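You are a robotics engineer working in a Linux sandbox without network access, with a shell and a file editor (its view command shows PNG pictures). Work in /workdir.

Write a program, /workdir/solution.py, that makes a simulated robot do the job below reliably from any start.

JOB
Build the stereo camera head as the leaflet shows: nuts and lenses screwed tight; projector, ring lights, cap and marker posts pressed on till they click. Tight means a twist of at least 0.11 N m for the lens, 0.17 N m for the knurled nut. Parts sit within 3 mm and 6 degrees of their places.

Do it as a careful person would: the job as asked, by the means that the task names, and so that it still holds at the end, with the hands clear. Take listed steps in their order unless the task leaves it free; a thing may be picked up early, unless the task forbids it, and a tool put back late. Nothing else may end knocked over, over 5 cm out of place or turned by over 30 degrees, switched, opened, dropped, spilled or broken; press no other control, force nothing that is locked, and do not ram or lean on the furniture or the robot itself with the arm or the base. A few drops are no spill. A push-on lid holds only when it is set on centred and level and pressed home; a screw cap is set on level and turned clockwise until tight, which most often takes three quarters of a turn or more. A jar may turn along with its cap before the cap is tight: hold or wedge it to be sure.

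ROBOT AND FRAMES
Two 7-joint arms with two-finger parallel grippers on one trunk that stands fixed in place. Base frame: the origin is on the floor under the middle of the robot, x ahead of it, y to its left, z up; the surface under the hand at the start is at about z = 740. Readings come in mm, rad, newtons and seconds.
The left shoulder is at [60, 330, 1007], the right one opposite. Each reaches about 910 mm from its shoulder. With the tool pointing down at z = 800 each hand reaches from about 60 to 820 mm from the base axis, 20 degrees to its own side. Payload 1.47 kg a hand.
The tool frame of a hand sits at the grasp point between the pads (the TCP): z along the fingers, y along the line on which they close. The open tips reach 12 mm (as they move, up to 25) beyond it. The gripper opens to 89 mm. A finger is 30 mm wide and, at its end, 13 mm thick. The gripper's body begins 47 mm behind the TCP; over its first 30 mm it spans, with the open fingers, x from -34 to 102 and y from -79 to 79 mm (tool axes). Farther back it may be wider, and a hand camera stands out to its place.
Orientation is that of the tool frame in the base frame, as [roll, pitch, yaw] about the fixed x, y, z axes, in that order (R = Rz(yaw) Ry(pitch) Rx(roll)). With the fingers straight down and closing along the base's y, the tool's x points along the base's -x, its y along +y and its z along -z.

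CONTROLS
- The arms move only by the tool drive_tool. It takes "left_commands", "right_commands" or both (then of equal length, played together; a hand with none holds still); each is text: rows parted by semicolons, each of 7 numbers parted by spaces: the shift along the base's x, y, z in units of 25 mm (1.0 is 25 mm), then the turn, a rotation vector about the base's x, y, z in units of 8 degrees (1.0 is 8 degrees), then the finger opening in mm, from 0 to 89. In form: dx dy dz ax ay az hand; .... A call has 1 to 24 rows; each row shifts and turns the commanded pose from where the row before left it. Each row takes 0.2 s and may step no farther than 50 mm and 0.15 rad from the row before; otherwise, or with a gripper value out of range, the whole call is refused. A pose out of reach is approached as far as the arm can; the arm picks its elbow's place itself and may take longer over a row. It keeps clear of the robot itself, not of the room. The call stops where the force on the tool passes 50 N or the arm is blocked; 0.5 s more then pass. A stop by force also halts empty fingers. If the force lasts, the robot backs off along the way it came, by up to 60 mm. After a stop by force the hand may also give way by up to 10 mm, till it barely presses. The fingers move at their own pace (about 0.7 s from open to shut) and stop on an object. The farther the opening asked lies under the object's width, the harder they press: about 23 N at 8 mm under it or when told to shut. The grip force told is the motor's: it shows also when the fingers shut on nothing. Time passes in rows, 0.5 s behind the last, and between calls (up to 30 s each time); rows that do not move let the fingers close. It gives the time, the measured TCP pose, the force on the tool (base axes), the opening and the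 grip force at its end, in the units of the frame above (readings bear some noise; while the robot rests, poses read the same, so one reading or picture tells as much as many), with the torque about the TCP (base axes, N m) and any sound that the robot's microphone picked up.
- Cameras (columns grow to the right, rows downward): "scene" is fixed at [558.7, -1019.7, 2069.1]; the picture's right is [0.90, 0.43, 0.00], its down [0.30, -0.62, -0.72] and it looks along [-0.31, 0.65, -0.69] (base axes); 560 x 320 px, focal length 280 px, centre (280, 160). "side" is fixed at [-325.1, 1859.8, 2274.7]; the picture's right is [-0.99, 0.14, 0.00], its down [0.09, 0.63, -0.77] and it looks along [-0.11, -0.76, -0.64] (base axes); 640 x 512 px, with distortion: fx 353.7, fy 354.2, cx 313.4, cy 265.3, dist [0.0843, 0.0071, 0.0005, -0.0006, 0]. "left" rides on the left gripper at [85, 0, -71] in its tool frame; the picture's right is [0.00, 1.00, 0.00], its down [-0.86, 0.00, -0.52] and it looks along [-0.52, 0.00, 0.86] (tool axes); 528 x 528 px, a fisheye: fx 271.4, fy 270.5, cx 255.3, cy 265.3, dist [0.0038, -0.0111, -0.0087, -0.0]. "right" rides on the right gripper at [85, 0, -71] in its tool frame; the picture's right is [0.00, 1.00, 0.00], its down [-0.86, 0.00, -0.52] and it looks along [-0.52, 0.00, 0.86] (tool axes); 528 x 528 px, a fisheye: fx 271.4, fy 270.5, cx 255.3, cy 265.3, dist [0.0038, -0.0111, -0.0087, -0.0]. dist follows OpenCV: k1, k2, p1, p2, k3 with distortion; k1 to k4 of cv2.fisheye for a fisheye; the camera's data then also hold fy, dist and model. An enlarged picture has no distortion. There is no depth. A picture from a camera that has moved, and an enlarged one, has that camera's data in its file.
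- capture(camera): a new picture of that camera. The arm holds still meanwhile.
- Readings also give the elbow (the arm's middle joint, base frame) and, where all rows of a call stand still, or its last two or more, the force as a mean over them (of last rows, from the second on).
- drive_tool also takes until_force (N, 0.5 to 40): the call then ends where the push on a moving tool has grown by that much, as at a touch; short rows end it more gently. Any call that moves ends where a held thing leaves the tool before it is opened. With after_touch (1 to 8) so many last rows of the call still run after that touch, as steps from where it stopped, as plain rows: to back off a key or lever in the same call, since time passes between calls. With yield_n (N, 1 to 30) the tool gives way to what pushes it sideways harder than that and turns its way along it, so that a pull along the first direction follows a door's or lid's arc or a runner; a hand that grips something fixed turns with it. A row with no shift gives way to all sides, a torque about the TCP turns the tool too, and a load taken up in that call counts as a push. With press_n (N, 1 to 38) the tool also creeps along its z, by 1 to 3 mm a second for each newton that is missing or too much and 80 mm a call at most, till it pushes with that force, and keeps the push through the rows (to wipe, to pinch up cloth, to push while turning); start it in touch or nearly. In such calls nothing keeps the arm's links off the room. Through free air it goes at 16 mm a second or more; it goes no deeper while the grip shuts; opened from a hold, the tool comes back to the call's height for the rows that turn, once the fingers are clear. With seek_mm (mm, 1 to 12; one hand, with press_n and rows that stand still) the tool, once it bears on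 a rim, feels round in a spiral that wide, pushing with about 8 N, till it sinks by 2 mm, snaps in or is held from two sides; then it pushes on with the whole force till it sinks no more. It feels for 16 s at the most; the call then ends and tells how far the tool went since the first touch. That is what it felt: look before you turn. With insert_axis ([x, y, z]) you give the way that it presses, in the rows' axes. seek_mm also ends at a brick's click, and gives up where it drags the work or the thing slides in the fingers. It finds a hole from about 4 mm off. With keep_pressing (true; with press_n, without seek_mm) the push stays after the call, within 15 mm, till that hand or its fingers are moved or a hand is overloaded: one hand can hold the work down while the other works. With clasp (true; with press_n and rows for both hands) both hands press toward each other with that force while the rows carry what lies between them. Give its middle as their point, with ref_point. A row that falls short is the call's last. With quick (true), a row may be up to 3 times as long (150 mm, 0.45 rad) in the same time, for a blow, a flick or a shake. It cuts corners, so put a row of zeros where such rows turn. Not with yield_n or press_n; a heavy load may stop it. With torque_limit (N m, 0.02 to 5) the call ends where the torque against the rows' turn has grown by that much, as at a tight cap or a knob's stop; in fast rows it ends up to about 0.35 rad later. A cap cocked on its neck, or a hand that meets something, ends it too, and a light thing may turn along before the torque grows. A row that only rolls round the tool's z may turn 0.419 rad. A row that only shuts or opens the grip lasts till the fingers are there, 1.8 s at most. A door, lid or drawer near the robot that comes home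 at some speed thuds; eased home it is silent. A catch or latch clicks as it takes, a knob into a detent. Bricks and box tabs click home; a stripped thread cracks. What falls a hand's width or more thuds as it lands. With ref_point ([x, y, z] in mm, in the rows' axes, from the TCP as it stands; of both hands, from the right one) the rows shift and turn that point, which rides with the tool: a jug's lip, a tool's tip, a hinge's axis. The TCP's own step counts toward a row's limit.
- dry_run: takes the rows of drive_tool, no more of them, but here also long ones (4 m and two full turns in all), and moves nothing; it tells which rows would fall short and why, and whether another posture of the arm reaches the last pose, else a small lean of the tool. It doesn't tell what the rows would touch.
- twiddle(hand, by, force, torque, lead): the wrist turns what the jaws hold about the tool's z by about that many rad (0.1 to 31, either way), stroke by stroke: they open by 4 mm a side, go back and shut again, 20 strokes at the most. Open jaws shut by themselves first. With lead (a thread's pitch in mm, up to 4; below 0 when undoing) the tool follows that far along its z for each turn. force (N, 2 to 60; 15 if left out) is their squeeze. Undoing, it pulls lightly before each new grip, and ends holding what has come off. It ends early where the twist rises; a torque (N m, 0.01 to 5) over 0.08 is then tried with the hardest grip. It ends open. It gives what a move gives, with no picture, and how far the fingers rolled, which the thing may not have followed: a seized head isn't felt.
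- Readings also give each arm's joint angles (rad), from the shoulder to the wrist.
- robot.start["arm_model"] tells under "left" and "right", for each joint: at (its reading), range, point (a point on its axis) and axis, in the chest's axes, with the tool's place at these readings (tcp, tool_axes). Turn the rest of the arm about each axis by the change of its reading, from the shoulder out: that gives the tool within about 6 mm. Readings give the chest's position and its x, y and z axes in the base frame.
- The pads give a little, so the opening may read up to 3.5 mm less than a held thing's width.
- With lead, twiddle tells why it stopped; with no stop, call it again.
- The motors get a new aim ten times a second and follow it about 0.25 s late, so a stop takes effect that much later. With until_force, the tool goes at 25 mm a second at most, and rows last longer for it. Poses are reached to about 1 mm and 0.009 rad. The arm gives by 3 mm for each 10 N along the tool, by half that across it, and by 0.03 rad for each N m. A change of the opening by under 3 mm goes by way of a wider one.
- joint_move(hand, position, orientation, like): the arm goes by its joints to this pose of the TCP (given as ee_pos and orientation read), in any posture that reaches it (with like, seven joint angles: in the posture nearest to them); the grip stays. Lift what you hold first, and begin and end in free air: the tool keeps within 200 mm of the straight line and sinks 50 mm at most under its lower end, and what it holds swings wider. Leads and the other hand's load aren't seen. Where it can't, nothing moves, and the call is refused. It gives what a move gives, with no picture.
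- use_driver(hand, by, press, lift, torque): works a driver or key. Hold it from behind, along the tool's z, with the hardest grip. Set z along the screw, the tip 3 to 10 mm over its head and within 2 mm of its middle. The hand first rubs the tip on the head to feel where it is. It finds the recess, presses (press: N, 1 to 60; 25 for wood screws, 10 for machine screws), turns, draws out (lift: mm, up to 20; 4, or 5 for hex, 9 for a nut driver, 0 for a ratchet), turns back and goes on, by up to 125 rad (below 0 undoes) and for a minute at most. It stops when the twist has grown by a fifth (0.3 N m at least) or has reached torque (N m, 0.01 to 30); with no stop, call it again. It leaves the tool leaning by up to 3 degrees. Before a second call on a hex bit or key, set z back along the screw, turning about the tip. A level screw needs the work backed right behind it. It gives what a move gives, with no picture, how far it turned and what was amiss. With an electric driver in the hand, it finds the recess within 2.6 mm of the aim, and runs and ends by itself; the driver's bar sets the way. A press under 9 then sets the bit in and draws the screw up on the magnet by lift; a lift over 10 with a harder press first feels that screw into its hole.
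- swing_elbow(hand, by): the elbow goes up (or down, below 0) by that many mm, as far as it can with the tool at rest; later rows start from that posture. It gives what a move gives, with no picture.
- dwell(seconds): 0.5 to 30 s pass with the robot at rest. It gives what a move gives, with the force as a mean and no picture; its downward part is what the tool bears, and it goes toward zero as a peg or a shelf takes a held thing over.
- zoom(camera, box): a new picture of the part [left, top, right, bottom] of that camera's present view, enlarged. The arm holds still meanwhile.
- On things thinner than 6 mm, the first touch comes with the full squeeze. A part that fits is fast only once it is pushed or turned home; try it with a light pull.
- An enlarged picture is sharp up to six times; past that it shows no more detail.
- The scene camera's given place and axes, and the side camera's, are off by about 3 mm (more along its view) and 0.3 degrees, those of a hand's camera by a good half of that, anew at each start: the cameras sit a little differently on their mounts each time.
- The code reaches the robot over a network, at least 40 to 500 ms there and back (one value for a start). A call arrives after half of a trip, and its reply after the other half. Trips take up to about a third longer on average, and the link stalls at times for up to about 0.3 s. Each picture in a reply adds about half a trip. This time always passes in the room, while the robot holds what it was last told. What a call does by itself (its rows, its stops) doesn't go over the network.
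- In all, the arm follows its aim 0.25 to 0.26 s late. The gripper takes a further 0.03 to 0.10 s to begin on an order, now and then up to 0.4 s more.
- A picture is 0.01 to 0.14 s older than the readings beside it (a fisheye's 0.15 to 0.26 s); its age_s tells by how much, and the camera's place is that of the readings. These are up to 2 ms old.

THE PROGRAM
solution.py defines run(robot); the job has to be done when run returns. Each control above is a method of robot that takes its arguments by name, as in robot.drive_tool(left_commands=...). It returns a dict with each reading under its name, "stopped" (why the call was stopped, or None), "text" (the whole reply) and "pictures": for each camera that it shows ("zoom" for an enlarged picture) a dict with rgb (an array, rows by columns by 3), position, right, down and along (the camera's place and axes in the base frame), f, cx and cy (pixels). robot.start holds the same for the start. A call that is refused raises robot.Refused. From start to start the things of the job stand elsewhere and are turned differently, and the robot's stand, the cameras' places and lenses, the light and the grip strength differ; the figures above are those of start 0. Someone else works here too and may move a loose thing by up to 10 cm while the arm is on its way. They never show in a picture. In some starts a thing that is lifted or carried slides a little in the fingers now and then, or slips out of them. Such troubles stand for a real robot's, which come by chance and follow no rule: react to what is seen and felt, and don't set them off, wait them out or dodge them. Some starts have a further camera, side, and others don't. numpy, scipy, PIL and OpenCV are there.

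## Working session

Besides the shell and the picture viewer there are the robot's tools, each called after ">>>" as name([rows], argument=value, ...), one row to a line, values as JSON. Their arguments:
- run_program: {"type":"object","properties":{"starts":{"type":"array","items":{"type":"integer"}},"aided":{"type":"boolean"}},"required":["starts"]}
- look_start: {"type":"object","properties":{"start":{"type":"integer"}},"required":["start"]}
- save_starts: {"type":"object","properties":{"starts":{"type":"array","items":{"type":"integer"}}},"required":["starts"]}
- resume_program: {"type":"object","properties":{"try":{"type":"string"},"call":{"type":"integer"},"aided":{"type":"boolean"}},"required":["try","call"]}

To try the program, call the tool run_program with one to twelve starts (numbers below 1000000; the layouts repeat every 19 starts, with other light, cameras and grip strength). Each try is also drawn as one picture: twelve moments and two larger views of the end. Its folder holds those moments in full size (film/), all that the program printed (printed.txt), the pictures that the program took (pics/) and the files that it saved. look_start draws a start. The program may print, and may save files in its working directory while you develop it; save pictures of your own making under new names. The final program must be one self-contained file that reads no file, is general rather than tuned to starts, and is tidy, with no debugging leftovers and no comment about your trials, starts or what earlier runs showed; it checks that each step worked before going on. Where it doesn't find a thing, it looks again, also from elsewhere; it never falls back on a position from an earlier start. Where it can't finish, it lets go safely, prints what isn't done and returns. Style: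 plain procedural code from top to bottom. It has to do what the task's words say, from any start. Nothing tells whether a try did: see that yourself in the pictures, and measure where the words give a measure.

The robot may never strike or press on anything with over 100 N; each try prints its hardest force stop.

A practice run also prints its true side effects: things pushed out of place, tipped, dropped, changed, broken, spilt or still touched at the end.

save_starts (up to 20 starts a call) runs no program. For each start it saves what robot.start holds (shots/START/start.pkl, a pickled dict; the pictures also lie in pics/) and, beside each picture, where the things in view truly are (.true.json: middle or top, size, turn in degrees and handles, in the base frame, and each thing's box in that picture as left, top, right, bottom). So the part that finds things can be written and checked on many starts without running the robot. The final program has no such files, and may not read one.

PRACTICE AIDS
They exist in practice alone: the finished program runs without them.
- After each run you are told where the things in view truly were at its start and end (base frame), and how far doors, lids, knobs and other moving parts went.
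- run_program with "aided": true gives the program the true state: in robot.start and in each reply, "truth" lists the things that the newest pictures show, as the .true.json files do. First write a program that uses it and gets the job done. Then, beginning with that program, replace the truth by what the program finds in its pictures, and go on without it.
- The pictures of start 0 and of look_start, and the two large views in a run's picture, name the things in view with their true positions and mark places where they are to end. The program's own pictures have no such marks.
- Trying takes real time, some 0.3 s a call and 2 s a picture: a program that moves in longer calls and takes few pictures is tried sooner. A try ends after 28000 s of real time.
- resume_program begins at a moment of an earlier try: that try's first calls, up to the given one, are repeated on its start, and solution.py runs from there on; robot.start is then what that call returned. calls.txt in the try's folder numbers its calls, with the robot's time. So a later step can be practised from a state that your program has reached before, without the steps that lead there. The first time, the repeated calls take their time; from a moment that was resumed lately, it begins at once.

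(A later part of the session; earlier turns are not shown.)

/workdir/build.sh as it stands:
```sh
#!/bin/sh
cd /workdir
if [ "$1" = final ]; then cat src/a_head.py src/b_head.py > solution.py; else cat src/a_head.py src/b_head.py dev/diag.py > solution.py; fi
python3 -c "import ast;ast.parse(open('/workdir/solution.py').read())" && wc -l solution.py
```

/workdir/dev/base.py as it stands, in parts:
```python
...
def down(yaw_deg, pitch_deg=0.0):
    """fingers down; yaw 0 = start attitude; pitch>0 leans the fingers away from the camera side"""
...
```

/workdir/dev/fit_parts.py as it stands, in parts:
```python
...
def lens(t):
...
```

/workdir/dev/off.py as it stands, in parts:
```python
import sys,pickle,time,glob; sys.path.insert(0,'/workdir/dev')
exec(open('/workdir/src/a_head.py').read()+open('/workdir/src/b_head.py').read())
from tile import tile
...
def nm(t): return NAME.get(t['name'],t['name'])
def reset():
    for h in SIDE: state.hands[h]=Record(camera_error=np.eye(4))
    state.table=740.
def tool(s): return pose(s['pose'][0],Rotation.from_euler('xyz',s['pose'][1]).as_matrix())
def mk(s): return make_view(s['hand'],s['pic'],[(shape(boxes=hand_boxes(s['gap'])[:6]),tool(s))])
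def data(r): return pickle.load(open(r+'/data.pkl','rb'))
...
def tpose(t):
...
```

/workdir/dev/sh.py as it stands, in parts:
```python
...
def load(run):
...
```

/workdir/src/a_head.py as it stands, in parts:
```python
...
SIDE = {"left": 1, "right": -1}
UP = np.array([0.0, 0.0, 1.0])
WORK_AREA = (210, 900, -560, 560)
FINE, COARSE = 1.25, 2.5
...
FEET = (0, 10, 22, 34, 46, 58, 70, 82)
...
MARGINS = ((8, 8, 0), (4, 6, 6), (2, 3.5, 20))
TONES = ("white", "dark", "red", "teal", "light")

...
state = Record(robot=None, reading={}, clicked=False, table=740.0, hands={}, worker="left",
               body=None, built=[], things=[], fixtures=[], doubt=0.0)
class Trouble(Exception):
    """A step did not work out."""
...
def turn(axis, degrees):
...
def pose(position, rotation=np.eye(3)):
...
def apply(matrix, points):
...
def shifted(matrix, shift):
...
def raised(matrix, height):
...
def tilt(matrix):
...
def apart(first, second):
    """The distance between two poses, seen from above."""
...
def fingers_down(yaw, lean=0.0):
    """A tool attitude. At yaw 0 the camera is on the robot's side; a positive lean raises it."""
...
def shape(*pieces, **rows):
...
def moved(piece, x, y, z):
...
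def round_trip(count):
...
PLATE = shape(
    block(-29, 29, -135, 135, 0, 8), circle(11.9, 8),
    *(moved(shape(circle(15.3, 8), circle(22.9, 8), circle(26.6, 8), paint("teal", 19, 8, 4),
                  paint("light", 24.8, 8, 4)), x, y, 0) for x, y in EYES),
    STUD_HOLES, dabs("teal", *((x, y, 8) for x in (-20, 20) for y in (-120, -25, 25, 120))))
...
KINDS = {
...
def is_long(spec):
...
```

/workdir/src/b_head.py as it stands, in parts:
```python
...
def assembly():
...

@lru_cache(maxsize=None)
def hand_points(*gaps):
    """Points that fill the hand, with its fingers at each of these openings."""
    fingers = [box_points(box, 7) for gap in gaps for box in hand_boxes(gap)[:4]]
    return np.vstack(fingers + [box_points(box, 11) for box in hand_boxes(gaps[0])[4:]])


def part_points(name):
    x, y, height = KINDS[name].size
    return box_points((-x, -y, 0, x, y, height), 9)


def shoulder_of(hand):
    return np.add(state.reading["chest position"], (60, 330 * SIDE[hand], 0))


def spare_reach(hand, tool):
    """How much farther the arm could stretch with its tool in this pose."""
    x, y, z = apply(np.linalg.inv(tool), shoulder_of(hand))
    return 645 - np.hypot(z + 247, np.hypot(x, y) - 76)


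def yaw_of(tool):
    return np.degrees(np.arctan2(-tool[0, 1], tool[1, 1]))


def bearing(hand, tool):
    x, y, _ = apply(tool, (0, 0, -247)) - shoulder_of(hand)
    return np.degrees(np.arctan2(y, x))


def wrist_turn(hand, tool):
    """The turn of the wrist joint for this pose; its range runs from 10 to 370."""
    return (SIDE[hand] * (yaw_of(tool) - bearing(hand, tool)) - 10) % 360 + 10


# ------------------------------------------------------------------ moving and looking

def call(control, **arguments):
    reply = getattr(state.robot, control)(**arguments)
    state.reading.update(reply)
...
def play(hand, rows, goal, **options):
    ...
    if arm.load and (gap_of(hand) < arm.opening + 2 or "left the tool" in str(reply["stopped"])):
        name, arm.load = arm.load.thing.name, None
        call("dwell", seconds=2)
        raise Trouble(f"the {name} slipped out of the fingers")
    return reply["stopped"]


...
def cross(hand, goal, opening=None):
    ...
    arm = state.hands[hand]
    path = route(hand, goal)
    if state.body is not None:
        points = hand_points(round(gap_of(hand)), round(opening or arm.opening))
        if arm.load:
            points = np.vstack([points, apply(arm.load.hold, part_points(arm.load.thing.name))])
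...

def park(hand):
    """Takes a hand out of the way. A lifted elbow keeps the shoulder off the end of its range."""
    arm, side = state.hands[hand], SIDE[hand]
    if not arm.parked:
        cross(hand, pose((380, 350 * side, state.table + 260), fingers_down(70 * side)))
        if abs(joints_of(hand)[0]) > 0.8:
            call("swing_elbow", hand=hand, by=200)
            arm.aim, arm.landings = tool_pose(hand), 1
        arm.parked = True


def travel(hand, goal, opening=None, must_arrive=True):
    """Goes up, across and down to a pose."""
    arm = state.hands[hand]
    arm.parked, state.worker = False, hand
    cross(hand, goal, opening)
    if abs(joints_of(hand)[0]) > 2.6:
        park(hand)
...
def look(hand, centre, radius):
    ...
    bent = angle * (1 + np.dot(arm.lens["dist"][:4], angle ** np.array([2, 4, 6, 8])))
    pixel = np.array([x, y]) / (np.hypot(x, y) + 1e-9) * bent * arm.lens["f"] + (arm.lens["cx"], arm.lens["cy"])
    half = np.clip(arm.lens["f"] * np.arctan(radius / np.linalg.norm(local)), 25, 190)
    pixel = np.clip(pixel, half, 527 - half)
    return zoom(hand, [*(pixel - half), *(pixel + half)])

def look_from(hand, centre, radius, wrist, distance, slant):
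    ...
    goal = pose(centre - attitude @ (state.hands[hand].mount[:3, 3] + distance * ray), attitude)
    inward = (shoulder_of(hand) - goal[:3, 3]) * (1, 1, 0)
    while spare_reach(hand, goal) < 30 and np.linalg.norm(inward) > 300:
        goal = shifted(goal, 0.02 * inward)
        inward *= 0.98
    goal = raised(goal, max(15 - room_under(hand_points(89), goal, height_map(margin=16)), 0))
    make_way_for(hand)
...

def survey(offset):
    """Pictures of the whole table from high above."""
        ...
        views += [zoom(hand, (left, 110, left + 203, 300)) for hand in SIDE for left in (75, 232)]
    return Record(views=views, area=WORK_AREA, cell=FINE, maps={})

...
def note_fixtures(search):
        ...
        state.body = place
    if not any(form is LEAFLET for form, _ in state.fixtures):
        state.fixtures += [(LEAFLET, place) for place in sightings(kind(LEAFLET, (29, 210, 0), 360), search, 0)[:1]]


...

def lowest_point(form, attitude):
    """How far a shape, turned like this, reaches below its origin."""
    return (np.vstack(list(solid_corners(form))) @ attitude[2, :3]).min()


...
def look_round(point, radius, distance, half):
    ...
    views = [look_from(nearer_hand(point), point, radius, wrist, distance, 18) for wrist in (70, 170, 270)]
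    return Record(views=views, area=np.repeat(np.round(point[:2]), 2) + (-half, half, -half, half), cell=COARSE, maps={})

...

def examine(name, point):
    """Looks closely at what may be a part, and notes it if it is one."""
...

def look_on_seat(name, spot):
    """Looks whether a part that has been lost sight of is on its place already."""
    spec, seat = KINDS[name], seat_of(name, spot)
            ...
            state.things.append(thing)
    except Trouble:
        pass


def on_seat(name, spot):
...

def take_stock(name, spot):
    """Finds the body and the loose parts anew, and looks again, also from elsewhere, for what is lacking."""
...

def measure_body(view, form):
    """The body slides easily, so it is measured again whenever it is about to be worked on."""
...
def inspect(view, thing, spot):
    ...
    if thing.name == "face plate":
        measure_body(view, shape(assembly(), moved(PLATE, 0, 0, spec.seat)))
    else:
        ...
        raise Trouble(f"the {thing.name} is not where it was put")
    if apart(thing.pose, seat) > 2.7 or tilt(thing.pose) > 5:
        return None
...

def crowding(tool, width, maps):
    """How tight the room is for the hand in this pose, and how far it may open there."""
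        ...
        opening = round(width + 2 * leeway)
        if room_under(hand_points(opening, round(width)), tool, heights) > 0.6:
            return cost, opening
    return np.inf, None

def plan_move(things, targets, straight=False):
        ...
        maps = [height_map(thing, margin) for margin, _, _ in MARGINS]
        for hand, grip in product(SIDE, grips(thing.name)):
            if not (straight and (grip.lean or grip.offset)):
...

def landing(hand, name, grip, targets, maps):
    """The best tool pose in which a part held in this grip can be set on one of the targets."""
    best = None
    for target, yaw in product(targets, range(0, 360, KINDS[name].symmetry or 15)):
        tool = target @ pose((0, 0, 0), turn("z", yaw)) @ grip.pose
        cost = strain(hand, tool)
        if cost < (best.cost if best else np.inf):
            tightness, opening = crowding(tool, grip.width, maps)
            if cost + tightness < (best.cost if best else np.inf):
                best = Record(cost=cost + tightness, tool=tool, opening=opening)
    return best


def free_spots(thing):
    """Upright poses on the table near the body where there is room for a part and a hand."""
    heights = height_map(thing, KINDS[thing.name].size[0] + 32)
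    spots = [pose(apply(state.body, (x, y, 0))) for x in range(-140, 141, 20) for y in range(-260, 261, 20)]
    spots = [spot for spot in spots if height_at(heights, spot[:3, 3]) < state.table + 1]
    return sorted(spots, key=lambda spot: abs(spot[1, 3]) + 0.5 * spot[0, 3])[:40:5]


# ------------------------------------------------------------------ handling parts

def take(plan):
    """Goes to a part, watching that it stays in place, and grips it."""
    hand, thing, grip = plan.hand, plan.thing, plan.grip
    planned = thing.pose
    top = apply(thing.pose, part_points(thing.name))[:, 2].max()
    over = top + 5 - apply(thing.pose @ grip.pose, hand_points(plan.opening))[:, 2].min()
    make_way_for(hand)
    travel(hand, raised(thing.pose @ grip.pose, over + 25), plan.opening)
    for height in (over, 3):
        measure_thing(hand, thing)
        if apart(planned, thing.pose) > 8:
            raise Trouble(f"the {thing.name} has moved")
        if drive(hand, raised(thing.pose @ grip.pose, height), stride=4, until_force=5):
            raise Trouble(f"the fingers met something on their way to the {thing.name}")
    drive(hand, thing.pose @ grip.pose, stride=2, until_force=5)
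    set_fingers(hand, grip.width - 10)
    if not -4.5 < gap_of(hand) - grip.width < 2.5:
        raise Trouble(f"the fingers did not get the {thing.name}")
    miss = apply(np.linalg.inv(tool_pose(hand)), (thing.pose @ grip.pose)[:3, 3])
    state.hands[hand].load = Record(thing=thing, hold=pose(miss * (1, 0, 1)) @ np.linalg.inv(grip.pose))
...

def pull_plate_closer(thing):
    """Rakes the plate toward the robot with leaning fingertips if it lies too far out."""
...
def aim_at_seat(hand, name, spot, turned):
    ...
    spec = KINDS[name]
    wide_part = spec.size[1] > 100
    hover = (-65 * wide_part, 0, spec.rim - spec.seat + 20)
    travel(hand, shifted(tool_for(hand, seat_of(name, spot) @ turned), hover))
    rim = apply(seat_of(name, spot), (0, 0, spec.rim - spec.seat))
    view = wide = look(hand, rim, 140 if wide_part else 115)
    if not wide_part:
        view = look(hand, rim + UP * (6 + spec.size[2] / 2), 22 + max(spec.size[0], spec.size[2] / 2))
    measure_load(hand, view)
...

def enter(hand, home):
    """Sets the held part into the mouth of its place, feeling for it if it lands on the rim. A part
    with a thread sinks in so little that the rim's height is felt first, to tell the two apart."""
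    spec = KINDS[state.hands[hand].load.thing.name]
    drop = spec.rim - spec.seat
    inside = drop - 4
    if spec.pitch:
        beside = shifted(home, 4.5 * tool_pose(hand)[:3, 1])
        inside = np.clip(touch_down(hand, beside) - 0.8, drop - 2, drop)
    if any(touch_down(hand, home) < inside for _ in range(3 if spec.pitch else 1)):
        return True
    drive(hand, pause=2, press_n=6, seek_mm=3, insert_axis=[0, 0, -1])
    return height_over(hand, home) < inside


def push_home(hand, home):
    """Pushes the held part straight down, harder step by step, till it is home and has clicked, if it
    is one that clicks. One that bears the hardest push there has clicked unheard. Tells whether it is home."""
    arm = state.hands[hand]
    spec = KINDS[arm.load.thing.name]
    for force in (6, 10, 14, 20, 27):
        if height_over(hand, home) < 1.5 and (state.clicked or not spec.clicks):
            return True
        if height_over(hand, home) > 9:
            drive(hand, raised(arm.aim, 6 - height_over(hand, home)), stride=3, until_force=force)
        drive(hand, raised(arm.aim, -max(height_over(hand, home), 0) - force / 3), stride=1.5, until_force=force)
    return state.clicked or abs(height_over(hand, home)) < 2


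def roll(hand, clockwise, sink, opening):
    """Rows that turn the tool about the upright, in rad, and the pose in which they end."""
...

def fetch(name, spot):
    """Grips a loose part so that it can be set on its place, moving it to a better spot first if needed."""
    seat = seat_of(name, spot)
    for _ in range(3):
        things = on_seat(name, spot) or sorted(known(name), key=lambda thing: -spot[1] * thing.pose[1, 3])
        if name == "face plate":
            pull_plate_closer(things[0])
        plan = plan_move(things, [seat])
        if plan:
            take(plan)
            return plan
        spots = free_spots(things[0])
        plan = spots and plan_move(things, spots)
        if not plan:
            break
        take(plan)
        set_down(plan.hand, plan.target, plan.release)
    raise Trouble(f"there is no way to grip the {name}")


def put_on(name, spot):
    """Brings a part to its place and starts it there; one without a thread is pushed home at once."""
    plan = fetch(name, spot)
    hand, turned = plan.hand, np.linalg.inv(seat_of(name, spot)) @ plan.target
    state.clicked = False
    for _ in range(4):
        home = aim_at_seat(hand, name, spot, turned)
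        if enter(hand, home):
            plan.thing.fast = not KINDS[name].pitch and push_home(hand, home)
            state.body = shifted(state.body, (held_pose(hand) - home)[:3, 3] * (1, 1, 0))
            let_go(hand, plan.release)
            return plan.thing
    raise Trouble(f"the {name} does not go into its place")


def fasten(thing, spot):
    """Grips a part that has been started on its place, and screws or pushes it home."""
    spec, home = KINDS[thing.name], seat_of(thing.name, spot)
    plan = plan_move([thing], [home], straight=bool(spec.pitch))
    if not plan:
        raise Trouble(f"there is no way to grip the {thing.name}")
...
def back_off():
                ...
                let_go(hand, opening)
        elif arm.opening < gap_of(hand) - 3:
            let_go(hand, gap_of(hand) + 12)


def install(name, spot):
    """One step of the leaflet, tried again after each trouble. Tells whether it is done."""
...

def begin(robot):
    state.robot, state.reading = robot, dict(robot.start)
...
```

```bash
cd /workdir; python3 - <<'EOF'
p='/workdir/src/b_head.py'; s=open(p).read()
def rep(a,b,count=1):
    global s
    assert s.count(a)>=1, a
    s=s.replace(a,b) if count==0 else s.replace(a,b,count)
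def between(a,b,new):
    global s
    i=s.index(a); j=s.index(b,i); s=s[:i]+new+s[j:]

# ---- moving
rep('''        name, arm.load = arm.load.thing.name, None
        call("dwell", seconds=2)
        raise Trouble(f"the {name} slipped out of the fingers")
''','''        thing = arm.load.thing
        thing.pose, arm.load = held_pose(hand), None
        call("dwell", seconds=2)
        raise Trouble(f"the {thing.name} slipped out of the fingers")
''')
rep('''def yaw_of(tool):''','''def within_reach(hand, tool, spare):
    """The pose, drawn toward the shoulder till the arm has that much reach to spare."""
    inward = (shoulder_of(hand) - tool[:3, 3]) * (1, 1, 0)
    while spare_reach(hand, tool) < spare and np.linalg.norm(inward) > 300:
        tool, inward = shifted(tool, 0.01 * inward), 0.99 * inward
    return tool


def yaw_of(tool):''')
rep('''    path = route(hand, goal)
    if state.body''','''    path = route(hand, goal)
    spare = min(25, spare_reach(hand, path[0]), spare_reach(hand, goal)) - 1
    path = [within_reach(hand, place, spare) for place in path]
    if state.body''')
between('def park(hand):','def travel(','''def park(hand):
    """Takes a hand out of the way, and unwinds the arm if its shoulder has turned far round."""
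    arm, side = state.hands[hand], SIDE[hand]
    if arm.parked:
        return
    cross(hand, pose((380, 350 * side, state.table + 260), fingers_down(70 * side)))
    arm.parked, joints = True, joints_of(hand)
    if max(abs(joints[0]), abs(joints[2])) > 0.6:
        try:
            call("joint_move", hand=hand, position=state.reading[hand + "_ee_pos"],
                 orientation=state.reading[hand + "_orientation"], like=[*EASY_POSTURE, joints[6]])
        except state.robot.Refused:
            call("swing_elbow", hand=hand, by=200)
        arm.aim, arm.landings = tool_pose(hand), 1


''')
rep("abs(joints_of(hand)[0]) > 2.6","abs(joints_of(hand)[0]) > 2.2")
rep('''    pixel = np.array([x, y]) / (np.hypot(x, y) + 1e-9) * bent * arm.lens["f"] + (arm.lens["cx"], arm.lens["cy"])
    half = np.clip(arm.lens["f"] * np.arctan(radius / np.linalg.norm(local)), 25, 190)
    pixel = np.clip(pixel, half, 527 - half)
''','''    offset = np.array([x, y]) / (np.hypot(x, y) + 1e-9) * bent * arm.lens["f"]
    half = np.clip(arm.lens["f"] * np.arctan(radius / np.linalg.norm(local)), 25, 190)
    while np.linalg.norm(np.abs(offset) + half) > 285:
        offset *= 0.97
    pixel = np.clip(offset + (arm.lens["cx"], arm.lens["cy"]), half, 527 - half)
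''')
rep('''    inward = (shoulder_of(hand) - goal[:3, 3]) * (1, 1, 0)
    while spare_reach(hand, goal) < 30 and np.linalg.norm(inward) > 300:
        goal = shifted(goal, 0.02 * inward)
        inward *= 0.98
    goal = raised(''','''    goal = within_reach(hand, goal, 30)
    goal = raised(''')

# ---- finding
rep('''    if not any(form is LEAFLET for form, _ in state.fixtures):
        state.fixtures += [(LEAFLET, place) for place in sightings(kind(LEAFLET, (29, 210, 0), 360), search, 0)[:1]]
''','''    if state.body is not None and not state.fixtures:
        behind = new_search(search.views, (round(state.body[0, 3]) + 100, 960, *WORK_AREA[2:]), COARSE)
        state.fixtures += [(LEAFLET, place) for place in sightings(kind(LEAFLET, (29, 210, 0), 360), behind, 0)[:1]]
''')
rep('''def survey(offset):''','''def new_search(views, area, cell):
    return Record(views=views, area=area, cell=cell, maps={})


def survey(offset):''')
rep("return Record(views=views, area=WORK_AREA, cell=FINE, maps={})","return new_search(views, WORK_AREA, FINE)")
rep("return Record(views=views, area=np.repeat(np.round(point[:2]), 2) + (-half, half, -half, half), cell=COARSE, maps={})",
    "return new_search(views, np.repeat(np.round(point[:2]), 2) + (-half, half, -half, half), COARSE)")
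between('def examine(name, point):','def look_on_seat(','''def examine(name, place):
    """Looks closely at what may be a part lying about like this. Notes it if it is one, and tells whether it is."""
    spec = KINDS[name]
    search = look_round(middle_of(spec, place), 35 + max(spec.size), 280 if is_long(spec) else 200, 20)
    score, place = best_pose(name, search)
    if score > 0.52:
        state.things.append(Record(name=name, pose=place, fast=False))
    return score > 0.52


def examine_suspects(name, search, feet):
    """Examines the three likeliest places in a search, till a part is found."""
    points = []
    for score, place in hunt(name, search, feet):
        point = middle_of(KINDS[name], place)
        if score > 0.25 and len(points) < 3 and all(np.linalg.norm(point - other) > 20 for other in points):
            points.append(point)
            if examine(name, place):
                return


''')
between('def take_stock(','def measure_body(','''def trace(lost, seat_spot, offset):
    """Searches for a part round the place where it was last, on its seat first if that is near."""
    if seat_spot and apart(lost.pose, seat_of(lost.name, seat_spot)) < 90 and look_on_seat(lost.name, seat_spot):
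        return
    point = np.array([*lost.pose[:2, 3] + offset / 2, state.table])
    examine_suspects(lost.name, look_round(point, 170, 280, 150), FEET)


def take_stock(name, spot):
    """Finds the body and the loose parts anew, and looks again, also from elsewhere, for what is
    lacking. Tells whether a part of this kind has been found."""
    earlier = state.things
    for offset in (0, 50, -40):
        search, first_time = survey(offset), state.body is None
        note_fixtures(search)
        if state.body is None:
            continue
        if first_time:
            note_parts(search)
            calibrate()
            search.maps = {}
        if first_time or not offset:
            state.things = []
        trusted = earlier + state.things
        note_parts(search)
        for thing in [thing for thing in state.things if not first_time and not matches(thing, trusted)]:
            forget(thing)
            examine(thing.name, thing.pose)
        for lost in earlier:
            if lacking(lost.name) and not matches(lost, state.things):
                trace(lost, spot if lost.name == name else None, offset)
        if lacking(name):
            examine_suspects(name, new_search(search.views, WORK_AREA, COARSE), FEET[:1])
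        if known(name) and (offset or not any(map(lacking, KINDS))):
            return True
    return False


''')
rep('''    """Looks whether a part that has been lost sight of is on its place already."""''',
    '''    """Looks whether a part that has been lost sight of is on its place already, and notes it if so."""''')
rep('''    except Trouble:
        pass
''','''    except Trouble:
        return False
    return bool(on_seat(name, spot))
''')
rep("measure_body(view, shape(assembly(), moved(PLATE, 0, 0, spec.seat)))",
    "height = spec.seat if thing.fast else thing.pose[2, 3] - state.table\n        measure_body(view, shape(assembly(), moved(PLATE, 0, 0, height)))")
rep("if apart(thing.pose, seat) > 2.7 or tilt(thing.pose) > 5:","if apart(thing.pose, seat) > (4.5 if spec.pitch else 2.7) or tilt(thing.pose) > 5:")

# ---- planning
between('@lru_cache(maxsize=None)\ndef grips(','def crowding(','''@lru_cache(maxsize=None)
def grips(name, fallen):
    """Ways to grip a part: the tool's pose in the part's frame, the width held, and a cost.
    A fallen part may be gripped from any side."""
    spec, result = KINDS[name], []
    height, depth = spec.hold
    offsets, leans = (0, -7, 7), (0, -7, 7, -14, 14, -22, 22, -30, 30, -38, 38, -46, 46, -54, 54, -62, 62)
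    if is_long(spec):
        offsets = (0, -20, 20, -40, 40)
    elif fallen:
        offsets, leans = (0, -6, 6, -11, 11), np.arange(-180, 181, 7.5)
    for yaw, lean, offset, share in product(range(0, 360, 90 if spec.symmetry else 15), leans, offsets, (1, 0.65, 0.3)):
        width = 2 * spec.size[0 if yaw % 180 else 1]
        if width < 75:
            attitude = fingers_down(yaw, lean)
            tool = pose(UP * height + attitude @ (offset, 0, share * depth - tip_reach(width)), attitude)
            result.append(Record(pose=tool, width=width, lean=lean, offset=offset,
                                 family=(yaw % (spec.symmetry or 15), lean, offset, share),
                                 cost=14 * abs(offset) / offsets[-1] + 20 * (1 - share)))
    return result


def strain(hand, tool):
    """How awkward a pose is for an arm; infinite if it can't be counted on."""
    across, sloping = -SIDE[hand] * tool[1, 3], abs(tool[2, 1])
    if across > 190 or sloping > 0.77 or tool[2, 2] > -0.45:
        return np.inf
    spare, wrist = spare_reach(hand, raised(tool, 30)), wrist_turn(hand, tool)
    if spare < 14 or not 45 < wrist < 335:
        return np.inf
    return (0.5 * (180 - tilt(tool)) + 50 * sloping + 0.6 * max(50 - spare, 0) + 0.03 * abs(wrist - 130)
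            + 0.04 * max(across + 60, 0))


def withdrawn(tool, height):
    """The tool drawn back to a greater height, square to the line on which its fingers close."""
    way = UP - tool[2, 1] * tool[:3, 1]
    return shifted(tool, height * way / way[2])


''')
rep('''        if room_under(hand_points(opening, round(width)), tool, heights) > 0.6:
            return cost, opening
''','''        way = [tool] if abs(tool[2, 1]) < 0.1 else [withdrawn(tool, height) for height in (0, 20, 50)]
        if all(room_under(hand_points(opening, round(width)), place, heights) > 0.6 for place in way):
            return cost, opening
''')
rep("for hand, grip in product(SIDE, grips(thing.name)):","for hand, grip in product(SIDE, grips(thing.name, tilt(thing.pose) > 8)):")
between('def landing(','# ------------------------------------------------------------------ handling parts','''def landing(hand, name, grip, targets, maps):
    """The best tool pose in which a part held in this grip can be set on one of the targets."""
    on_table, best = targets[0][2, 3] == state.table, None
    ends = table_ends(KINDS[name], grip, targets) if on_table else seat_ends(KINDS[name], grip, targets[0])
    for cost, tool in sorted(((cost + strain(hand, tool), tool) for cost, tool in ends), key=lambda end: end[0]):
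        if cost >= (best.cost if best else np.inf):
            break
        tightness, opening = crowding(tool, grip.width, maps)
        if cost + tightness < (best.cost if best else np.inf):
            best = Record(cost=cost + tightness, tool=tool, opening=opening)
    return best


def seat_ends(spec, grip, seat):
    """The tool poses, each after its cost, in which a held part sits on a seat."""
    return [(0, seat @ pose((0, 0, 0), turn("z", yaw)) @ grip.pose) for yaw in range(0, 360, spec.symmetry or 15)]


def table_ends(spec, grip, spots):
    """The tool poses, each after its cost, in which a held part is put on one of the spots: standing,
    so little tilted that it rights itself, on its side, or upside down."""
    if is_long(spec):
        return [(0, spot @ pose((0, 0, 0), turn("z", yaw)) @ grip.pose) for spot in spots for yaw in (0, 180)]
    ends, harmless = [], 0.5 * np.degrees(np.arctan(2 * spec.size[0] / spec.size[2]))
    for slant, cost in ((0, 0), (harmless / 2, 20), (harmless, 45), (90, 150), (180, 300)):
        attitude = fingers_down(0, grip.lean - np.copysign(slant, grip.lean))
        if attitude[2, 2] < -0.45:
            part = pose((0, 0, 0), attitude) @ np.linalg.inv(grip.pose)
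            tool = pose(-np.r_[middle_of(spec, part)[:2], lowest_point(spec.shape, part)], attitude)
            ends += [(cost, spot @ pose((0, 0, 0), turn("z", yaw)) @ tool) for spot in spots for yaw in range(0, 360, 45)]
    return ends


def free_spots(thing):
    """Upright poses on the table near the body where there is room for a part and a hand."""
    points = part_points(thing.name)
    spots = [laid_flat(state.body @ pose((x, y, 0))) for x in range(-140, 161, 20) for y in range(-240, 241, 20)]
    for margin in (32, 14):
        heights = height_map(thing, margin)
        free = [spot for spot in spots if room_under(points, spot, heights) > -1]
        if free:
            return sorted(free, key=lambda spot: abs(spot[1, 3]) + 0.5 * spot[0, 3])[:40:5]
    raise Trouble(f"there is no room to put the {thing.name} down")


''')
rep('''    """How far a shape, turned like this, reaches below its origin."""
    return (np.vstack(list(solid_corners(form))) @ attitude[2, :3]).min()
''','''    return apply(place, np.vstack(list(solid_corners(form))))[:, 2].min()
''')
rep("def lowest_point(form, attitude):","def lowest_point(form, place):")

# ---- handling
rep("travel(hand, raised(thing.pose @ grip.pose, over + 25), plan.opening)","travel(hand, withdrawn(thing.pose @ grip.pose, over + 25), plan.opening)")
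rep("if drive(hand, raised(thing.pose @ grip.pose, height), stride=4, until_force=5):","if drive(hand, withdrawn(thing.pose @ grip.pose, height), stride=4, until_force=5):")
rep('''    if not -4.5 < gap_of(hand) - grip.width < 2.5:
''','''    if not -4.5 < gap_of(hand) - grip.width < 2.5:
        set_fingers(hand, plan.opening)
''')
rep('''def pull_plate_closer(thing):''','''def drag(thing):
    """Draws a part that can't be gripped toward free room, with shut fingertips pressed on it."""
    points, middle = apply(thing.pose, part_points(thing.name)), middle_of(KINDS[thing.name], thing.pose)
    top = points[np.linalg.norm((points - middle)[:, :2], axis=1) < 16, 2].max()
    maps = [height_map(thing, margin) for margin, _, _ in MARGINS]
    options = []
    for cos, sin in zip(*round_trip(16)):
        way = np.array([cos, sin, 0])
        clutter = np.mean([height_at(maps[0], points + step * way) for step in (15, 30, 45, 60)]) - state.table
        outside = max(abs(middle[0] + 48 * cos - state.body[0, 3]) - 160, 0)
        for hand, yaw in product(SIDE, range(0, 360, 30)):
            tool = pose((*middle[:2], top + tip_reach(0)), fingers_down(yaw))
            cost = sum(strain(hand, place) + crowding(place, 0, maps)[0] for place in (tool, shifted(tool, 48 * way)))
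            options.append((cost + 20 * clutter + 5 * outside, hand, tool, way))
    cost, hand, tool, way = min(options, key=lambda option: option[0])
    if cost == np.inf:
        raise Trouble(f"there is no way to get at the {thing.name}")
    make_way_for(hand)
    travel(hand, raised(tool, 20), 0)
    drive(hand, raised(tool, -12), stride=2, until_force=2)
    drive(hand, shifted(state.hands[hand].aim, 48 * way), stride=2.05, press_n=4)
    drive(hand, raised(state.hands[hand].aim, 40), stride=10)
    thing.pose = shifted(thing.pose, 45 * way)


def pull_plate_closer(thing):''')

# ---- building
rep('''    wide_part = spec.size[1] > 100
    hover = (-65 * wide_part, 0, spec.rim - spec.seat + 20)
    travel(hand, shifted(tool_for(hand, seat_of(name, spot) @ turned), hover))
    rim = apply(seat_of(name, spot), (0, 0, spec.rim - spec.seat))
    view = wide = look(hand, rim, 140 if wide_part else 115)
    if not wide_part:
''','''    hover = raised(tool_for(hand, seat_of(name, spot) @ turned), spec.rim - spec.seat + 20)
    if is_long(spec):
        beyond, before = (shifted(hover, (x, 0, 0)) for x in (65, -65))
        hover = beyond if spare_reach(hand, beyond) > 20 else before
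    travel(hand, hover)
    rim = apply(seat_of(name, spot), (0, 0, spec.rim - spec.seat))
    view = wide = look(hand, rim, 140 if is_long(spec) else 115)
    if not is_long(spec):
''')
between('def enter(','def roll(','''def enter(hand, home):
    """Sets the held part into the mouth of its place, feeling for it if it lands on the rim. A part
    with a thread sinks in so little that the rim's height is felt first, to tell the two apart."""
    spec = KINDS[state.hands[hand].load.thing.name]
    drop = spec.rim - spec.seat
    if spec.pitch:
        inside = np.clip(touch_down(hand, shifted(home, 4.5 * tool_pose(hand)[:3, 1])) - 0.55, drop - 2.5, drop + 3)
        tries = [(0, 0), (0, 0), *zip(*round_trip(6))]
        return any(touch_down(hand, shifted(home, (1.5 * x, 1.5 * y, 0))) < inside for x, y in tries)
    if touch_down(hand, home) > drop - 4:
        drive(hand, pause=2, press_n=6, seek_mm=3, insert_axis=[0, 0, -1])
    return height_over(hand, home) < drop - 4


def push_home(hand, home, gently=False):
    """Pushes the held part straight down, harder step by step, till it is home and has clicked, if it
    is one that clicks. One that bears the hardest push there has clicked unheard. Tells whether it is home."""
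    arm = state.hands[hand]
    spec = KINDS[arm.load.thing.name]
    for force in (4,) if gently else (6, 10, 14, 20, 27):
        if height_over(hand, home) < 1.5 and (state.clicked or not spec.clicks):
            return True
        if height_over(hand, home) > 9:
            drive(hand, raised(arm.aim, 6 - height_over(hand, home)), stride=3, until_force=force)
        drive(hand, raised(arm.aim, -max(height_over(hand, home), 0) - force / 3), stride=1.5, until_force=force)
    return state.clicked or not gently and abs(height_over(hand, home)) < 2


''')
between('def fetch(','def fasten(','''def fetch(name, spot):
    """Grips a loose part so that it can be set on its place. One that has fallen over, or that can't be
    brought there in one grip, is first stood on a free spot; one that can't be gripped is dragged free."""
    spec, seat = KINDS[name], seat_of(name, spot)
    for number in range(5):
        astray = [thing for thing in known(name) if tilt(thing.pose) > 1 or thing.pose[2, 3] > state.table + 9]
        things = on_seat(name, spot) or astray[:1] or sorted(known(name), key=lambda thing: -spot[1] * thing.pose[1, 3])
        thing = things[0]
        if is_long(spec) and not astray:
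            pull_plate_closer(thing)
        plan = (tilt(thing.pose) < 25 or spec.shape is POST or number > 1) and plan_move(things, [seat])
        if plan:
            take(plan)
            return plan
        plan = plan_move([thing], free_spots(thing))
        if plan:
            take(plan)
            set_down(plan.hand, plan.target, plan.release)
        else:
            drag(thing)
        forget(thing)
        if not examine(name, thing.pose):
            state.things.append(thing)
            raise Trouble(f"the {name} is not where it was put")
    raise Trouble(f"there is no way to grip the {name}")


def put_on(name, spot):
    """Brings a part to its place and starts it there; one without a thread is pushed home at once,
    unless it has to click and the hand leans too far for that."""
    spec, plan = KINDS[name], fetch(name, spot)
    hand, turned = plan.hand, np.linalg.inv(seat_of(name, spot)) @ plan.target
    state.clicked = False
    for _ in range(4):
        home = aim_at_seat(hand, name, spot, turned)
        if enter(hand, home):
            plan.thing.fast = not spec.pitch and push_home(hand, home, spec.clicks and abs(plan.grip.lean) > 40)
            state.body = shifted(state.body, (held_pose(hand) - home)[:3, 3] * (1, 1, 0))
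            let_go(hand, plan.release)
            return plan.thing
    raise Trouble(f"the {name} does not go into its place")


''')
rep('''        elif arm.opening < gap_of(hand) - 3:
            let_go(hand, gap_of(hand) + 12)
''','''        elif arm.opening < gap_of(hand) - 3:
            let_go(hand, gap_of(hand) + 12)
        elif hand == state.worker:
            drive(hand, withdrawn(arm.aim, 30), stride=10)
''')
between('def install(','def begin(','''def finish(thing, spot):
    """Looks at a part that has been started on its place, and works on it till it is seen to be home."""
    spec, turns = KINDS[thing.name], 0
    for _ in range(6):
        view = look(state.worker, middle_of(spec, seat_of(thing.name, spot)), max(90, spec.size[1]))
        height = inspect(view, thing, spot)
        if height is not None and thing.fast and height < 2:
            return thing
        if height is None or height > spec.rim - spec.seat + 1 or turns == 2 and not thing.fast:
            thing, turns = put_on(thing.name, spot), 0
        else:
            fasten(thing, spot)
            turns += 1
    raise Trouble(f"the {thing.name} does not get home")


def install(name, spot):
    """One step of the leaflet, tried again after each trouble. Tells whether it is done."""
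    for attempt in range(10):
        state.doubt = 12.0 * max(attempt - 1, 0)
        try:
            if (attempt or not known(name)) and not take_stock(name, spot):
                print(f"The {'body' if state.body is None else name} is nowhere to be seen.")
                return False
            forget(finish((on_seat(name, spot) or [put_on(name, spot)])[0], spot))
            state.built.append((name, spot))
            return True
        except Trouble as trouble:
            print(f"Trying again: {trouble}.")
            back_off()
    return False


''')
rep('''camera_error=np.eye(4))

''','''camera_error=np.eye(4))
        park(hand)

''')
open(p,'w').write(s)
p='/workdir/src/a_head.py'; s=open(p).read()
rep('''TONES = (''','''# Joint angles, in rad, from the shoulder to the wrist's last bend, with the elbow up.
EASY_POSTURE = (0, -0.3, 0, 2.2, 0, 1.2)
TONES = (''')
open(p,'w').write(s)
EOF
python3 -m pyflakes --version 2>/dev/null; ./build.sh final; cat > dev/t30.py <<'EOF'
exec(open('/workdir/dev/off.py').read())
import multiprocessing as mp
L=pickle.load(open('/workdir/dev/layouts.pkl','rb'))
def scene(n):
    reset(); state.reading={'chest position':[0,0,1007.]}; state.built=[]
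    state.body=tpose([t for t in L[n] if nm(t)=='body'][0])
    state.things=[Record(name=nm(t),pose=tpose(t)) for t in L[n] if nm(t) in KINDS and nm(t)!='body']
    state.fixtures=[(RACK,pose(t.pose[:3,3])) for t in state.things if t.name=='marker post']
    state.fixtures.append((LEAFLET,{18:pose((706,-148,740),turn('z',-2)),1:pose((769,-86,740),turn('z',2))}.get(n,pose((900,0,740)))))
def job(a):
    n,name,ang,yaw=a
    scene(n); spec=KINDS[name]
    for nm_,spot in STEPS:
        if nm_==name: break
        state.things.remove([t for t in state.things if t.name==nm_][0]) if 0 else forget(known(nm_)[0]); state.built.append((nm_,spot))
    th=known(name)[0]; t0=time.time()
    at=th.pose[:3,3]*(1,1,0)
    if name=='marker post': at=free_spots(Record(name='ring light'))[-1][:3,3]*(1,1,0)
    P=pose(at,turn('z',yaw)@turn('y',ang)); th.pose=raised(P,740-lowest_point(spec.shape,P))
    out=[]
    for k in range(3):
        direct=plan_move([th],[seat_of(name,spot)]) if tilt(th.pose)<25 or name=='marker post' else None
        if direct: out.append(f"direct c{direct.cost:.0f} {direct.grip.family[1:]}"); break
        p=plan_move([th],free_spots(th))
        if not p: out.append('NONE'); break
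        out.append(f"{p.hand[0]} c{p.cost:.0f} {tuple(map(float,p.grip.family[1:]))} pick{180-tilt(th.pose@p.grip.pose):.0f} put{180-tilt(p.target@p.grip.pose):.0f} ->t{tilt(p.target):.0f}")
        th.pose=p.target if tilt(p.target)>60 else laid_flat(p.target)
    return f"{a} {time.time()-t0:.0f}s "+' | '.join(out)
if __name__=='__main__':
    A=[(n,name,ang,yaw) for name in KINDS if name!='face plate' for ang in ((88,) if name=='marker post' else (90,180)) for n,yaw in ((3,40),(10,200))]
    with mp.Pool(2) as P:
        for r in P.imap(job,A): print(r,flush=True)
EOF
export OMP_NUM_THREADS=1 OPENBLAS_NUM_THREADS=1; time python3 dev/t30.py
```

```text
1598 solution.py
(3, 'ring light', 90, 40) 10s l c68 (67.5, 0.0, 1.0) pick22 put49 ->t19 | direct c43 (22, 0, 0.3)
(10, 'ring light', 90, 200) 13s l c59 (52.5, 0.0, 1.0) pick38 put34 ->t19 | direct c6 (0, 0, 1)
(3, 'ring light', 180, 40) 12s l c226 (142.5, -11.0, 0.3) pick38 put52 ->t90 | r c117 (90.0, 0.0, 1.0) pick30 put52 ->t38 | direct c2 (0, 0, 1)
(10, 'ring light', 180, 200) 19s l c223 (150.0, -11.0, 0.3) pick30 put60 ->t90 | l c57 (75.0, 0.0, 1.0) pick15 put56 ->t19 | direct c6 (0, 0, 1)
(3, 'camera module', 90, 40) 3s l c75 (60.0, 0.0, 0.65) pick30 put60 ->t0 | direct c4 (0, 0, 1)
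(10, 'camera module', 90, 200) 2s l c54 (52.5, 0.0, 1.0) pick38 put52 ->t0 | direct c1 (0, 0, 1)
(3, 'camera module', 180, 40) 7s l c197 (142.5, 0.0, 1.0) pick38 put53 ->t90 | l c94 (82.5, -6.0, 1.0) pick8 put62 ->t20 | direct c4 (0, 0, 1)
(10, 'camera module', 180, 200) 7s l c205 (142.5, 0.0, 1.0) pick38 put53 ->t90 | r c46 (-37.5, 0.0, 1.0) pick52 put38 ->t0 | direct c1 (0, 0, 1)
(3, 'projector', 90, 40) 2s l c57 (52.5, 0.0, 1.0) pick37 put52 ->t0 | direct c4 (0, 0, 1)
(10, 'projector', 90, 200) 4s r c48 (-37.5, 0.0, 1.0) pick52 put38 ->t0 | direct c4 (0, 0, 1)
(3, 'projector', 180, 40) 7s l c206 (-127.5, 0.0, 1.0) pick52 put38 ->t90 | r c96 (75.0, -6.0, 1.0) pick15 put57 ->t18 | direct c6 (0, 0, 1)
(10, 'projector', 180, 200) 10s r c198 (-127.5, 0.0, 1.0) pick52 put38 ->t90 | r c46 (-37.5, 0.0, 1.0) pick52 put38 ->t0 | direct c4 (0, 0, 1)
(3, 'lens', 90, 40) 6s l c56 (52.5, 0.0, 0.65) pick37 put52 ->t0 | direct c18 (14, 0, 1)
(10, 'lens', 90, 200) 14s l c54 (60.0, 0.0, 0.65) pick30 put60 ->t0 | direct c6 (0, 0, 1)
(3, 'lens', 180, 40) 13s l c213 (142.5, 0.0, 0.3) pick38 put53 ->t90 | r c63 (-37.5, 6.0, 1.0) pick52 put37 ->t0 | direct c2 (0, 0, 1)
(10, 'lens', 180, 200) 21s l c210 (150.0, 0.0, 0.3) pick30 put60 ->t90 | l c69 (67.5, 0.0, 0.65) pick23 put58 ->t10 | direct c6 (0, 0, 1)
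(3, 'marker post', 88, 40) 10s r c135 (67.5, -11.0, 0.3) pick20 put61 ->t7 | direct c10 (7, 0, 1)
(10, 'marker post', 88, 200) 11s r c160 (-90.0, 0.0, 0.65) pick2 put0 ->t90 | direct c71 (np.float64(-52.5), 6, 0.3)
(3, 'cap', 90, 40) 7s r c107 (90.0, 0.0, 0.3) pick0 put57 ->t33 | direct c24 (0, 0, 1)
(10, 'cap', 90, 200) 10s r c68 (-30.0, 6.0, 1.0) pick60 put13 ->t17 | direct c23 (0, 0, 1)
(3, 'cap', 180, 40) 20s r c322 (-172.5, 0.0, 0.3) pick8 put8 ->t180 | r c309 (-180.0, 0.0, 0.65) pick0 put0 ->t180 | r c308 (-180.0, 0.0, 0.65) pick0 put0 ->t180
(10, 'cap', 180, 200) 20s r c309 (-180.0, 0.0, 0.65) pick0 put0 ->t180 | r c310 (-180.0, 0.0, 0.65) pick0 put0 ->t180 | r c310 (-180.0, 0.0, 0.65) pick0 put0 ->t180
(3, 'nut', 90, 40) 5s l c95 (90.0, 6.0, 1.0) pick0 put62 ->t28 | direct c10 (0, 0, 1)
(10, 'nut', 90, 200) 26s l c69 (75.0, 6.0, 1.0) pick15 put61 ->t14 | direct c7 (0, 0, 1)
(3, 'nut', 180, 40) 20s l c309 (-180.0, 0.0, 0.65) pick0 put0 ->t180 | l c308 (-180.0, 0.0, 0.65) pick0 put0 ->t180 | l c308 (-180.0, 0.0, 0.65) pick0 put0 ->t180
(10, 'nut', 180, 200) 25s l c308 (-180.0, 0.0, 0.65) pick0 put0 ->t180 | l c307 (-180.0, 0.0, 0.65) pick0 put0 ->t180 | l c307 (-180.0, 0.0, 0.65) pick0 put0 ->t180
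real	2m43.831s
user	5m1.324s
sys	0m2.556s
```

```bash
cd /workdir; python3 - <<'EOF'
p='/workdir/src/b_head.py'; s=open(p).read()
def rep(a,b):
    global s
    assert s.count(a)==1, (s.count(a),a)
    s=s.replace(a,b)
rep('''            attitude = fingers_down(yaw, lean)
            tool = pose(UP * height + attitude''','''            attitude = fingers_down(yaw, lean)
            level = spec.size[2] - height if abs(lean) > 100 and spec.shape is not POST else height
            tool = pose(UP * level + attitude''')
rep('''    for slant, cost in ((0, 0), (harmless / 2, 20), (harmless, 45), (90, 150), (180, 300)):
        attitude = fingers_down(0, grip.lean - np.copysign(slant, grip.lean))
        if attitude[2, 2] < -0.45:
            part = pose((0, 0, 0), attitude) @ np.linalg.inv(grip.pose)
            tool = pose(-np.r_[middle_of(spec, part)[:2], lowest_point(spec.shape, part)], attitude)
''','''    ways = [(90, 0, 150), (90, 3, 190), (100, 3, 210), (180, 0, 350)]
    if spec.shape is not POST:
        ways += [(0, 0, 0), (harmless / 2, 0, 20), (harmless, 0, 45)]
    for slant, gap, cost in ways:
        attitude = fingers_down(0, grip.lean - np.copysign(slant, grip.lean))
        if attitude[2, 2] < -0.45:
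            part = pose((0, 0, 0), attitude) @ np.linalg.inv(grip.pose)
            tool = pose(-np.r_[middle_of(spec, part)[:2], lowest_point(spec.shape, part) - gap], attitude)
''')
open(p,'w').write(s)
EOF
sed -i "s/for name in KINDS if name!='face plate'/for name in (sys.argv[1:] or KINDS) if name!='face plate'/" dev/t30.py
export OMP_NUM_THREADS=1 OPENBLAS_NUM_THREADS=1; time python3 dev/t30.py cap nut "marker post"; time python3 dev/t12.py
```

```text
(3, 'cap', 90, 40) 8s r c107 (90.0, 0.0, 0.3) pick0 put57 ->t33 | direct c24 (0, 0, 1)
(10, 'cap', 90, 200) 10s r c68 (-30.0, 6.0, 1.0) pick60 put13 ->t17 | direct c23 (0, 0, 1)
(3, 'cap', 180, 40) 30s r c258 (-120.0, 11.0, 0.65) pick60 put30 ->t90 | r c61 (-37.5, 0.0, 1.0) pick52 put21 ->t17 | direct c24 (0, 0, 1)
(10, 'cap', 180, 200) 37s r c261 (-120.0, 11.0, 0.65) pick60 put30 ->t90 | l c61 (-37.5, 0.0, 1.0) pick52 put21 ->t17 | direct c23 (0, 0, 1)
(3, 'nut', 90, 40) 7s l c95 (90.0, 6.0, 1.0) pick0 put62 ->t28 | direct c10 (0, 0, 1)
(10, 'nut', 90, 200) 25s l c69 (75.0, 6.0, 1.0) pick15 put61 ->t14 | direct c7 (0, 0, 1)
(3, 'nut', 180, 40) 26s l c250 (150.0, 0.0, 0.3) pick30 put60 ->t90 | l c91 (90.0, 6.0, 1.0) pick0 put62 ->t28 | direct c10 (0, 0, 1)
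(10, 'nut', 180, 200) 48s l c250 (-120.0, 6.0, 0.65) pick60 put30 ->t90 | l c60 (-30.0, 0.0, 0.3) pick60 put30 ->t0 | direct c5 (0, 0, 1)
(3, 'marker post', 88, 40) 17s r c166 (90.0, 0.0, 0.65) pick2 put0 ->t90 | direct c113 (np.float64(-60.0), 11, 0.3)
(10, 'marker post', 88, 200) 15s r c160 (-90.0, 0.0, 0.65) pick2 put0 ->t90 | direct c71 (np.float64(-52.5), 6, 0.3)
0 11s face plate:l c69 (38, 20, 1) op16/16 sp19 | nut:l c24 (7, 0, 1) op16/16 sp188 | nut:r c16 (7, 0, 1) op16/16 sp170 | ring light:r c12 (7, 0, 1) op16/16 sp53
1 8s nut:l c20 (7, 0, 1) op16/16 sp45
2 9s 
3 9s face plate:l c34 (0, -40, 1) op16/16 sp18 | nut:l c13 (7, 0, 1) op16/16 sp72 | lens:r c21 (14, 0, 1) op16/16 sp58 | cap:r c31 (7, 0, 1) op16/7 sp52 | ring light:r c14 (7, 0, 1) op16/16 sp262
4 9s nut:l c17 (7, 0, 1) op16/16 sp115
5 11s nut:l c52 (14, -7, 0.65) op16/12 sp121
6 9s 
7 9s nut:l c16 (-7, 0, 1) op12/16 sp283
8 9s face plate:r c34 (0, -40, 1) op16/16 sp22
9 8s camera module:r c29 (14, 0, 0.65) op16/16 sp57 | nut:r c17 (7, 0, 1) op16/16 sp374
10 8s 
11 8s face plate:l c8 (0, -20, 1) op16/16 sp51
12 8s face plate:l c59 (-30, -20, 1) op16/16 sp27 | nut:r c17 (7, 0, 1) op16/16 sp239
13 8s cap:r c32 (7, 0, 1) op16/7 sp54
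14 8s face plate:r c56 (22, 20, 1) op16/16 sp15 | lens:l c19 (7, 0, 1) op16/16 sp43
15 8s nut:r c17 (7, 0, 1) op16/16 sp176 | lens:r c14 (7, 0, 1) op16/16 sp55
16 8s face plate:r c34 (0, -40, 1) op16/16 sp19 | nut:l c24 (7, 0, 1) op16/16 sp169 | nut:r c16 (7, 0, 1) op16/16 sp239
17 9s camera module:l c27 (14, 0, 0.65) op16/16 sp62 | face plate:NONE relay None | nut:l c13 (7, 0, 1) op16/16 sp256 | lens:r c14 (7, 0, 1) op16/16 sp114
18 8s nut:r c18 (-7, 0, 1) op12/16 sp288
real	1m59.319s
user	3m41.366s
sys	0m1.324s

real	1m24.755s
user	2m41.946s
sys	0m1.366s
```

```bash
cd /workdir; cat > dev/t31.py <<'EOF'
exec(open('/workdir/dev/off.py').read())
start,R=pickle.load(open('/workdir/runs/023_start130/replies.pkl','rb'))
m=start['arm_model']['left']
print(m.keys() if isinstance(m,dict) else type(m))
print(str(m)[:1800])
rows=[]
for d in glob.glob('/workdir/runs/02[34]_start*'):
    start,R=pickle.load(open(d+'/replies.pkl','rb')); state.reading={'chest position':[0,0,1007.]}
    for c,a,r in R:
        for h in SIDE:
            if h+'_commands' in a and h+'_joint angles' in r:
                T=pose(r[h+'_ee_pos'],Rotation.from_euler('xyz',r[h+'_orientation']).as_matrix())
                to=(shoulder_of(h)-apply(T,(0,0,-247)))*(1,1,0); to/=np.linalg.norm(to)
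                rows.append((np.degrees(np.arcsin(T[:3,2]@to)),spare_reach(h,T),T[2,3]-740,r[h+'_joint angles'][5],r[h+'_elbow'][2]))
rows=np.array(rows); rows=rows[rows[:,2]<150]
for lo,hi in ((-70,-40),(-40,-20),(-20,-5),(-5,5),(5,20),(20,40),(40,70)):
    for a,b in ((0,60),(60,200),(200,500)):
        k=(rows[:,0]>lo)&(rows[:,0]<=hi)&(rows[:,1]>a)&(rows[:,1]<=b)
        if k.any(): print((lo,hi),(a,b),k.sum(),'J6',np.percentile(rows[k,3],[0,50,100]),'elbow min',rows[k,4].min())
EOF
python3 dev/t31.py
```

```text
dict_keys(['at', 'range', 'point', 'axis', 'slides', 'tcp', 'tool_axes'])
{'at': [0.64001, -0.40963, -0.26826, 2.10452, -0.10664, 1.43449, -2.73406], 'range': [[-3.05433, 3.05433], [-2.02458, 2.05949], [-3.05433, 3.05433], [-0.05236, 3.15905], [-3.05433, 3.05433], [-1.65806, 3.10669], [-3.05433, 3.05433]], 'point': [[60.0, 330.0, 0.0], [60.0, 330.0, 0.0], [-33.6, 399.7, 268.8], [12.0, 383.1, 288.9], [336.4, 252.0, 318.7], [336.4, 252.0, 318.7], [406.1, 221.9, 221.7]], 'axis': [[0.0, 0.0, -1.0], [0.5972, 0.8021, 0.0], [0.3194, -0.2378, -0.9173], [0.3809, 0.9186, -0.1055], [-0.9095, 0.3927, 0.136], [0.3964, 0.9181, 0.0], [0.0001, 0.0, 1.0]], 'slides': [False, False, False, False, False, False, False], 'tcp': [406.1, 221.9, 71.9], 'tool_axes': [[-1.0, 0.0, 0.0001], [0.0, 1.0, 0.0], [-0.0001, 0.0, -1.0]]}
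(-70, -40) (200, 500) 35 J6 [-1.45 -1.07  0.61] elbow min 1099.1
(-40, -20) (0, 60) 22 J6 [0.29 0.54 0.85] elbow min 1042.9
(-40, -20) (60, 200) 41 J6 [0.06 0.25 0.43] elbow min 1093.9
(-40, -20) (200, 500) 32 J6 [-0.17 -0.03  0.49] elbow min 1217.1
(-20, -5) (0, 60) 84 J6 [0.78 0.95 1.33] elbow min 1051.5
(-20, -5) (60, 200) 44 J6 [0.6  0.74 0.99] elbow min 1136.1
(-20, -5) (200, 500) 24 J6 [0.55 0.65 0.71] elbow min 1266.9
(-5, 5) (0, 60) 70 J6 [0.98 1.1  1.35] elbow min 1082.6
(-5, 5) (60, 200) 1688 J6 [-1.62  0.88  1.41] elbow min 1036.2
(-5, 5) (200, 500) 1211 J6 [-1.38  0.71  1.59] elbow min 1081.5
(5, 20) (0, 60) 1 J6 [1.24 1.24 1.24] elbow min 1149.9
(5, 20) (200, 500) 14 J6 [0.63 0.69 0.93] elbow min 1277.7
(40, 70) (0, 60) 6 J6 [1.94 1.94 1.99] elbow min 988.0
```

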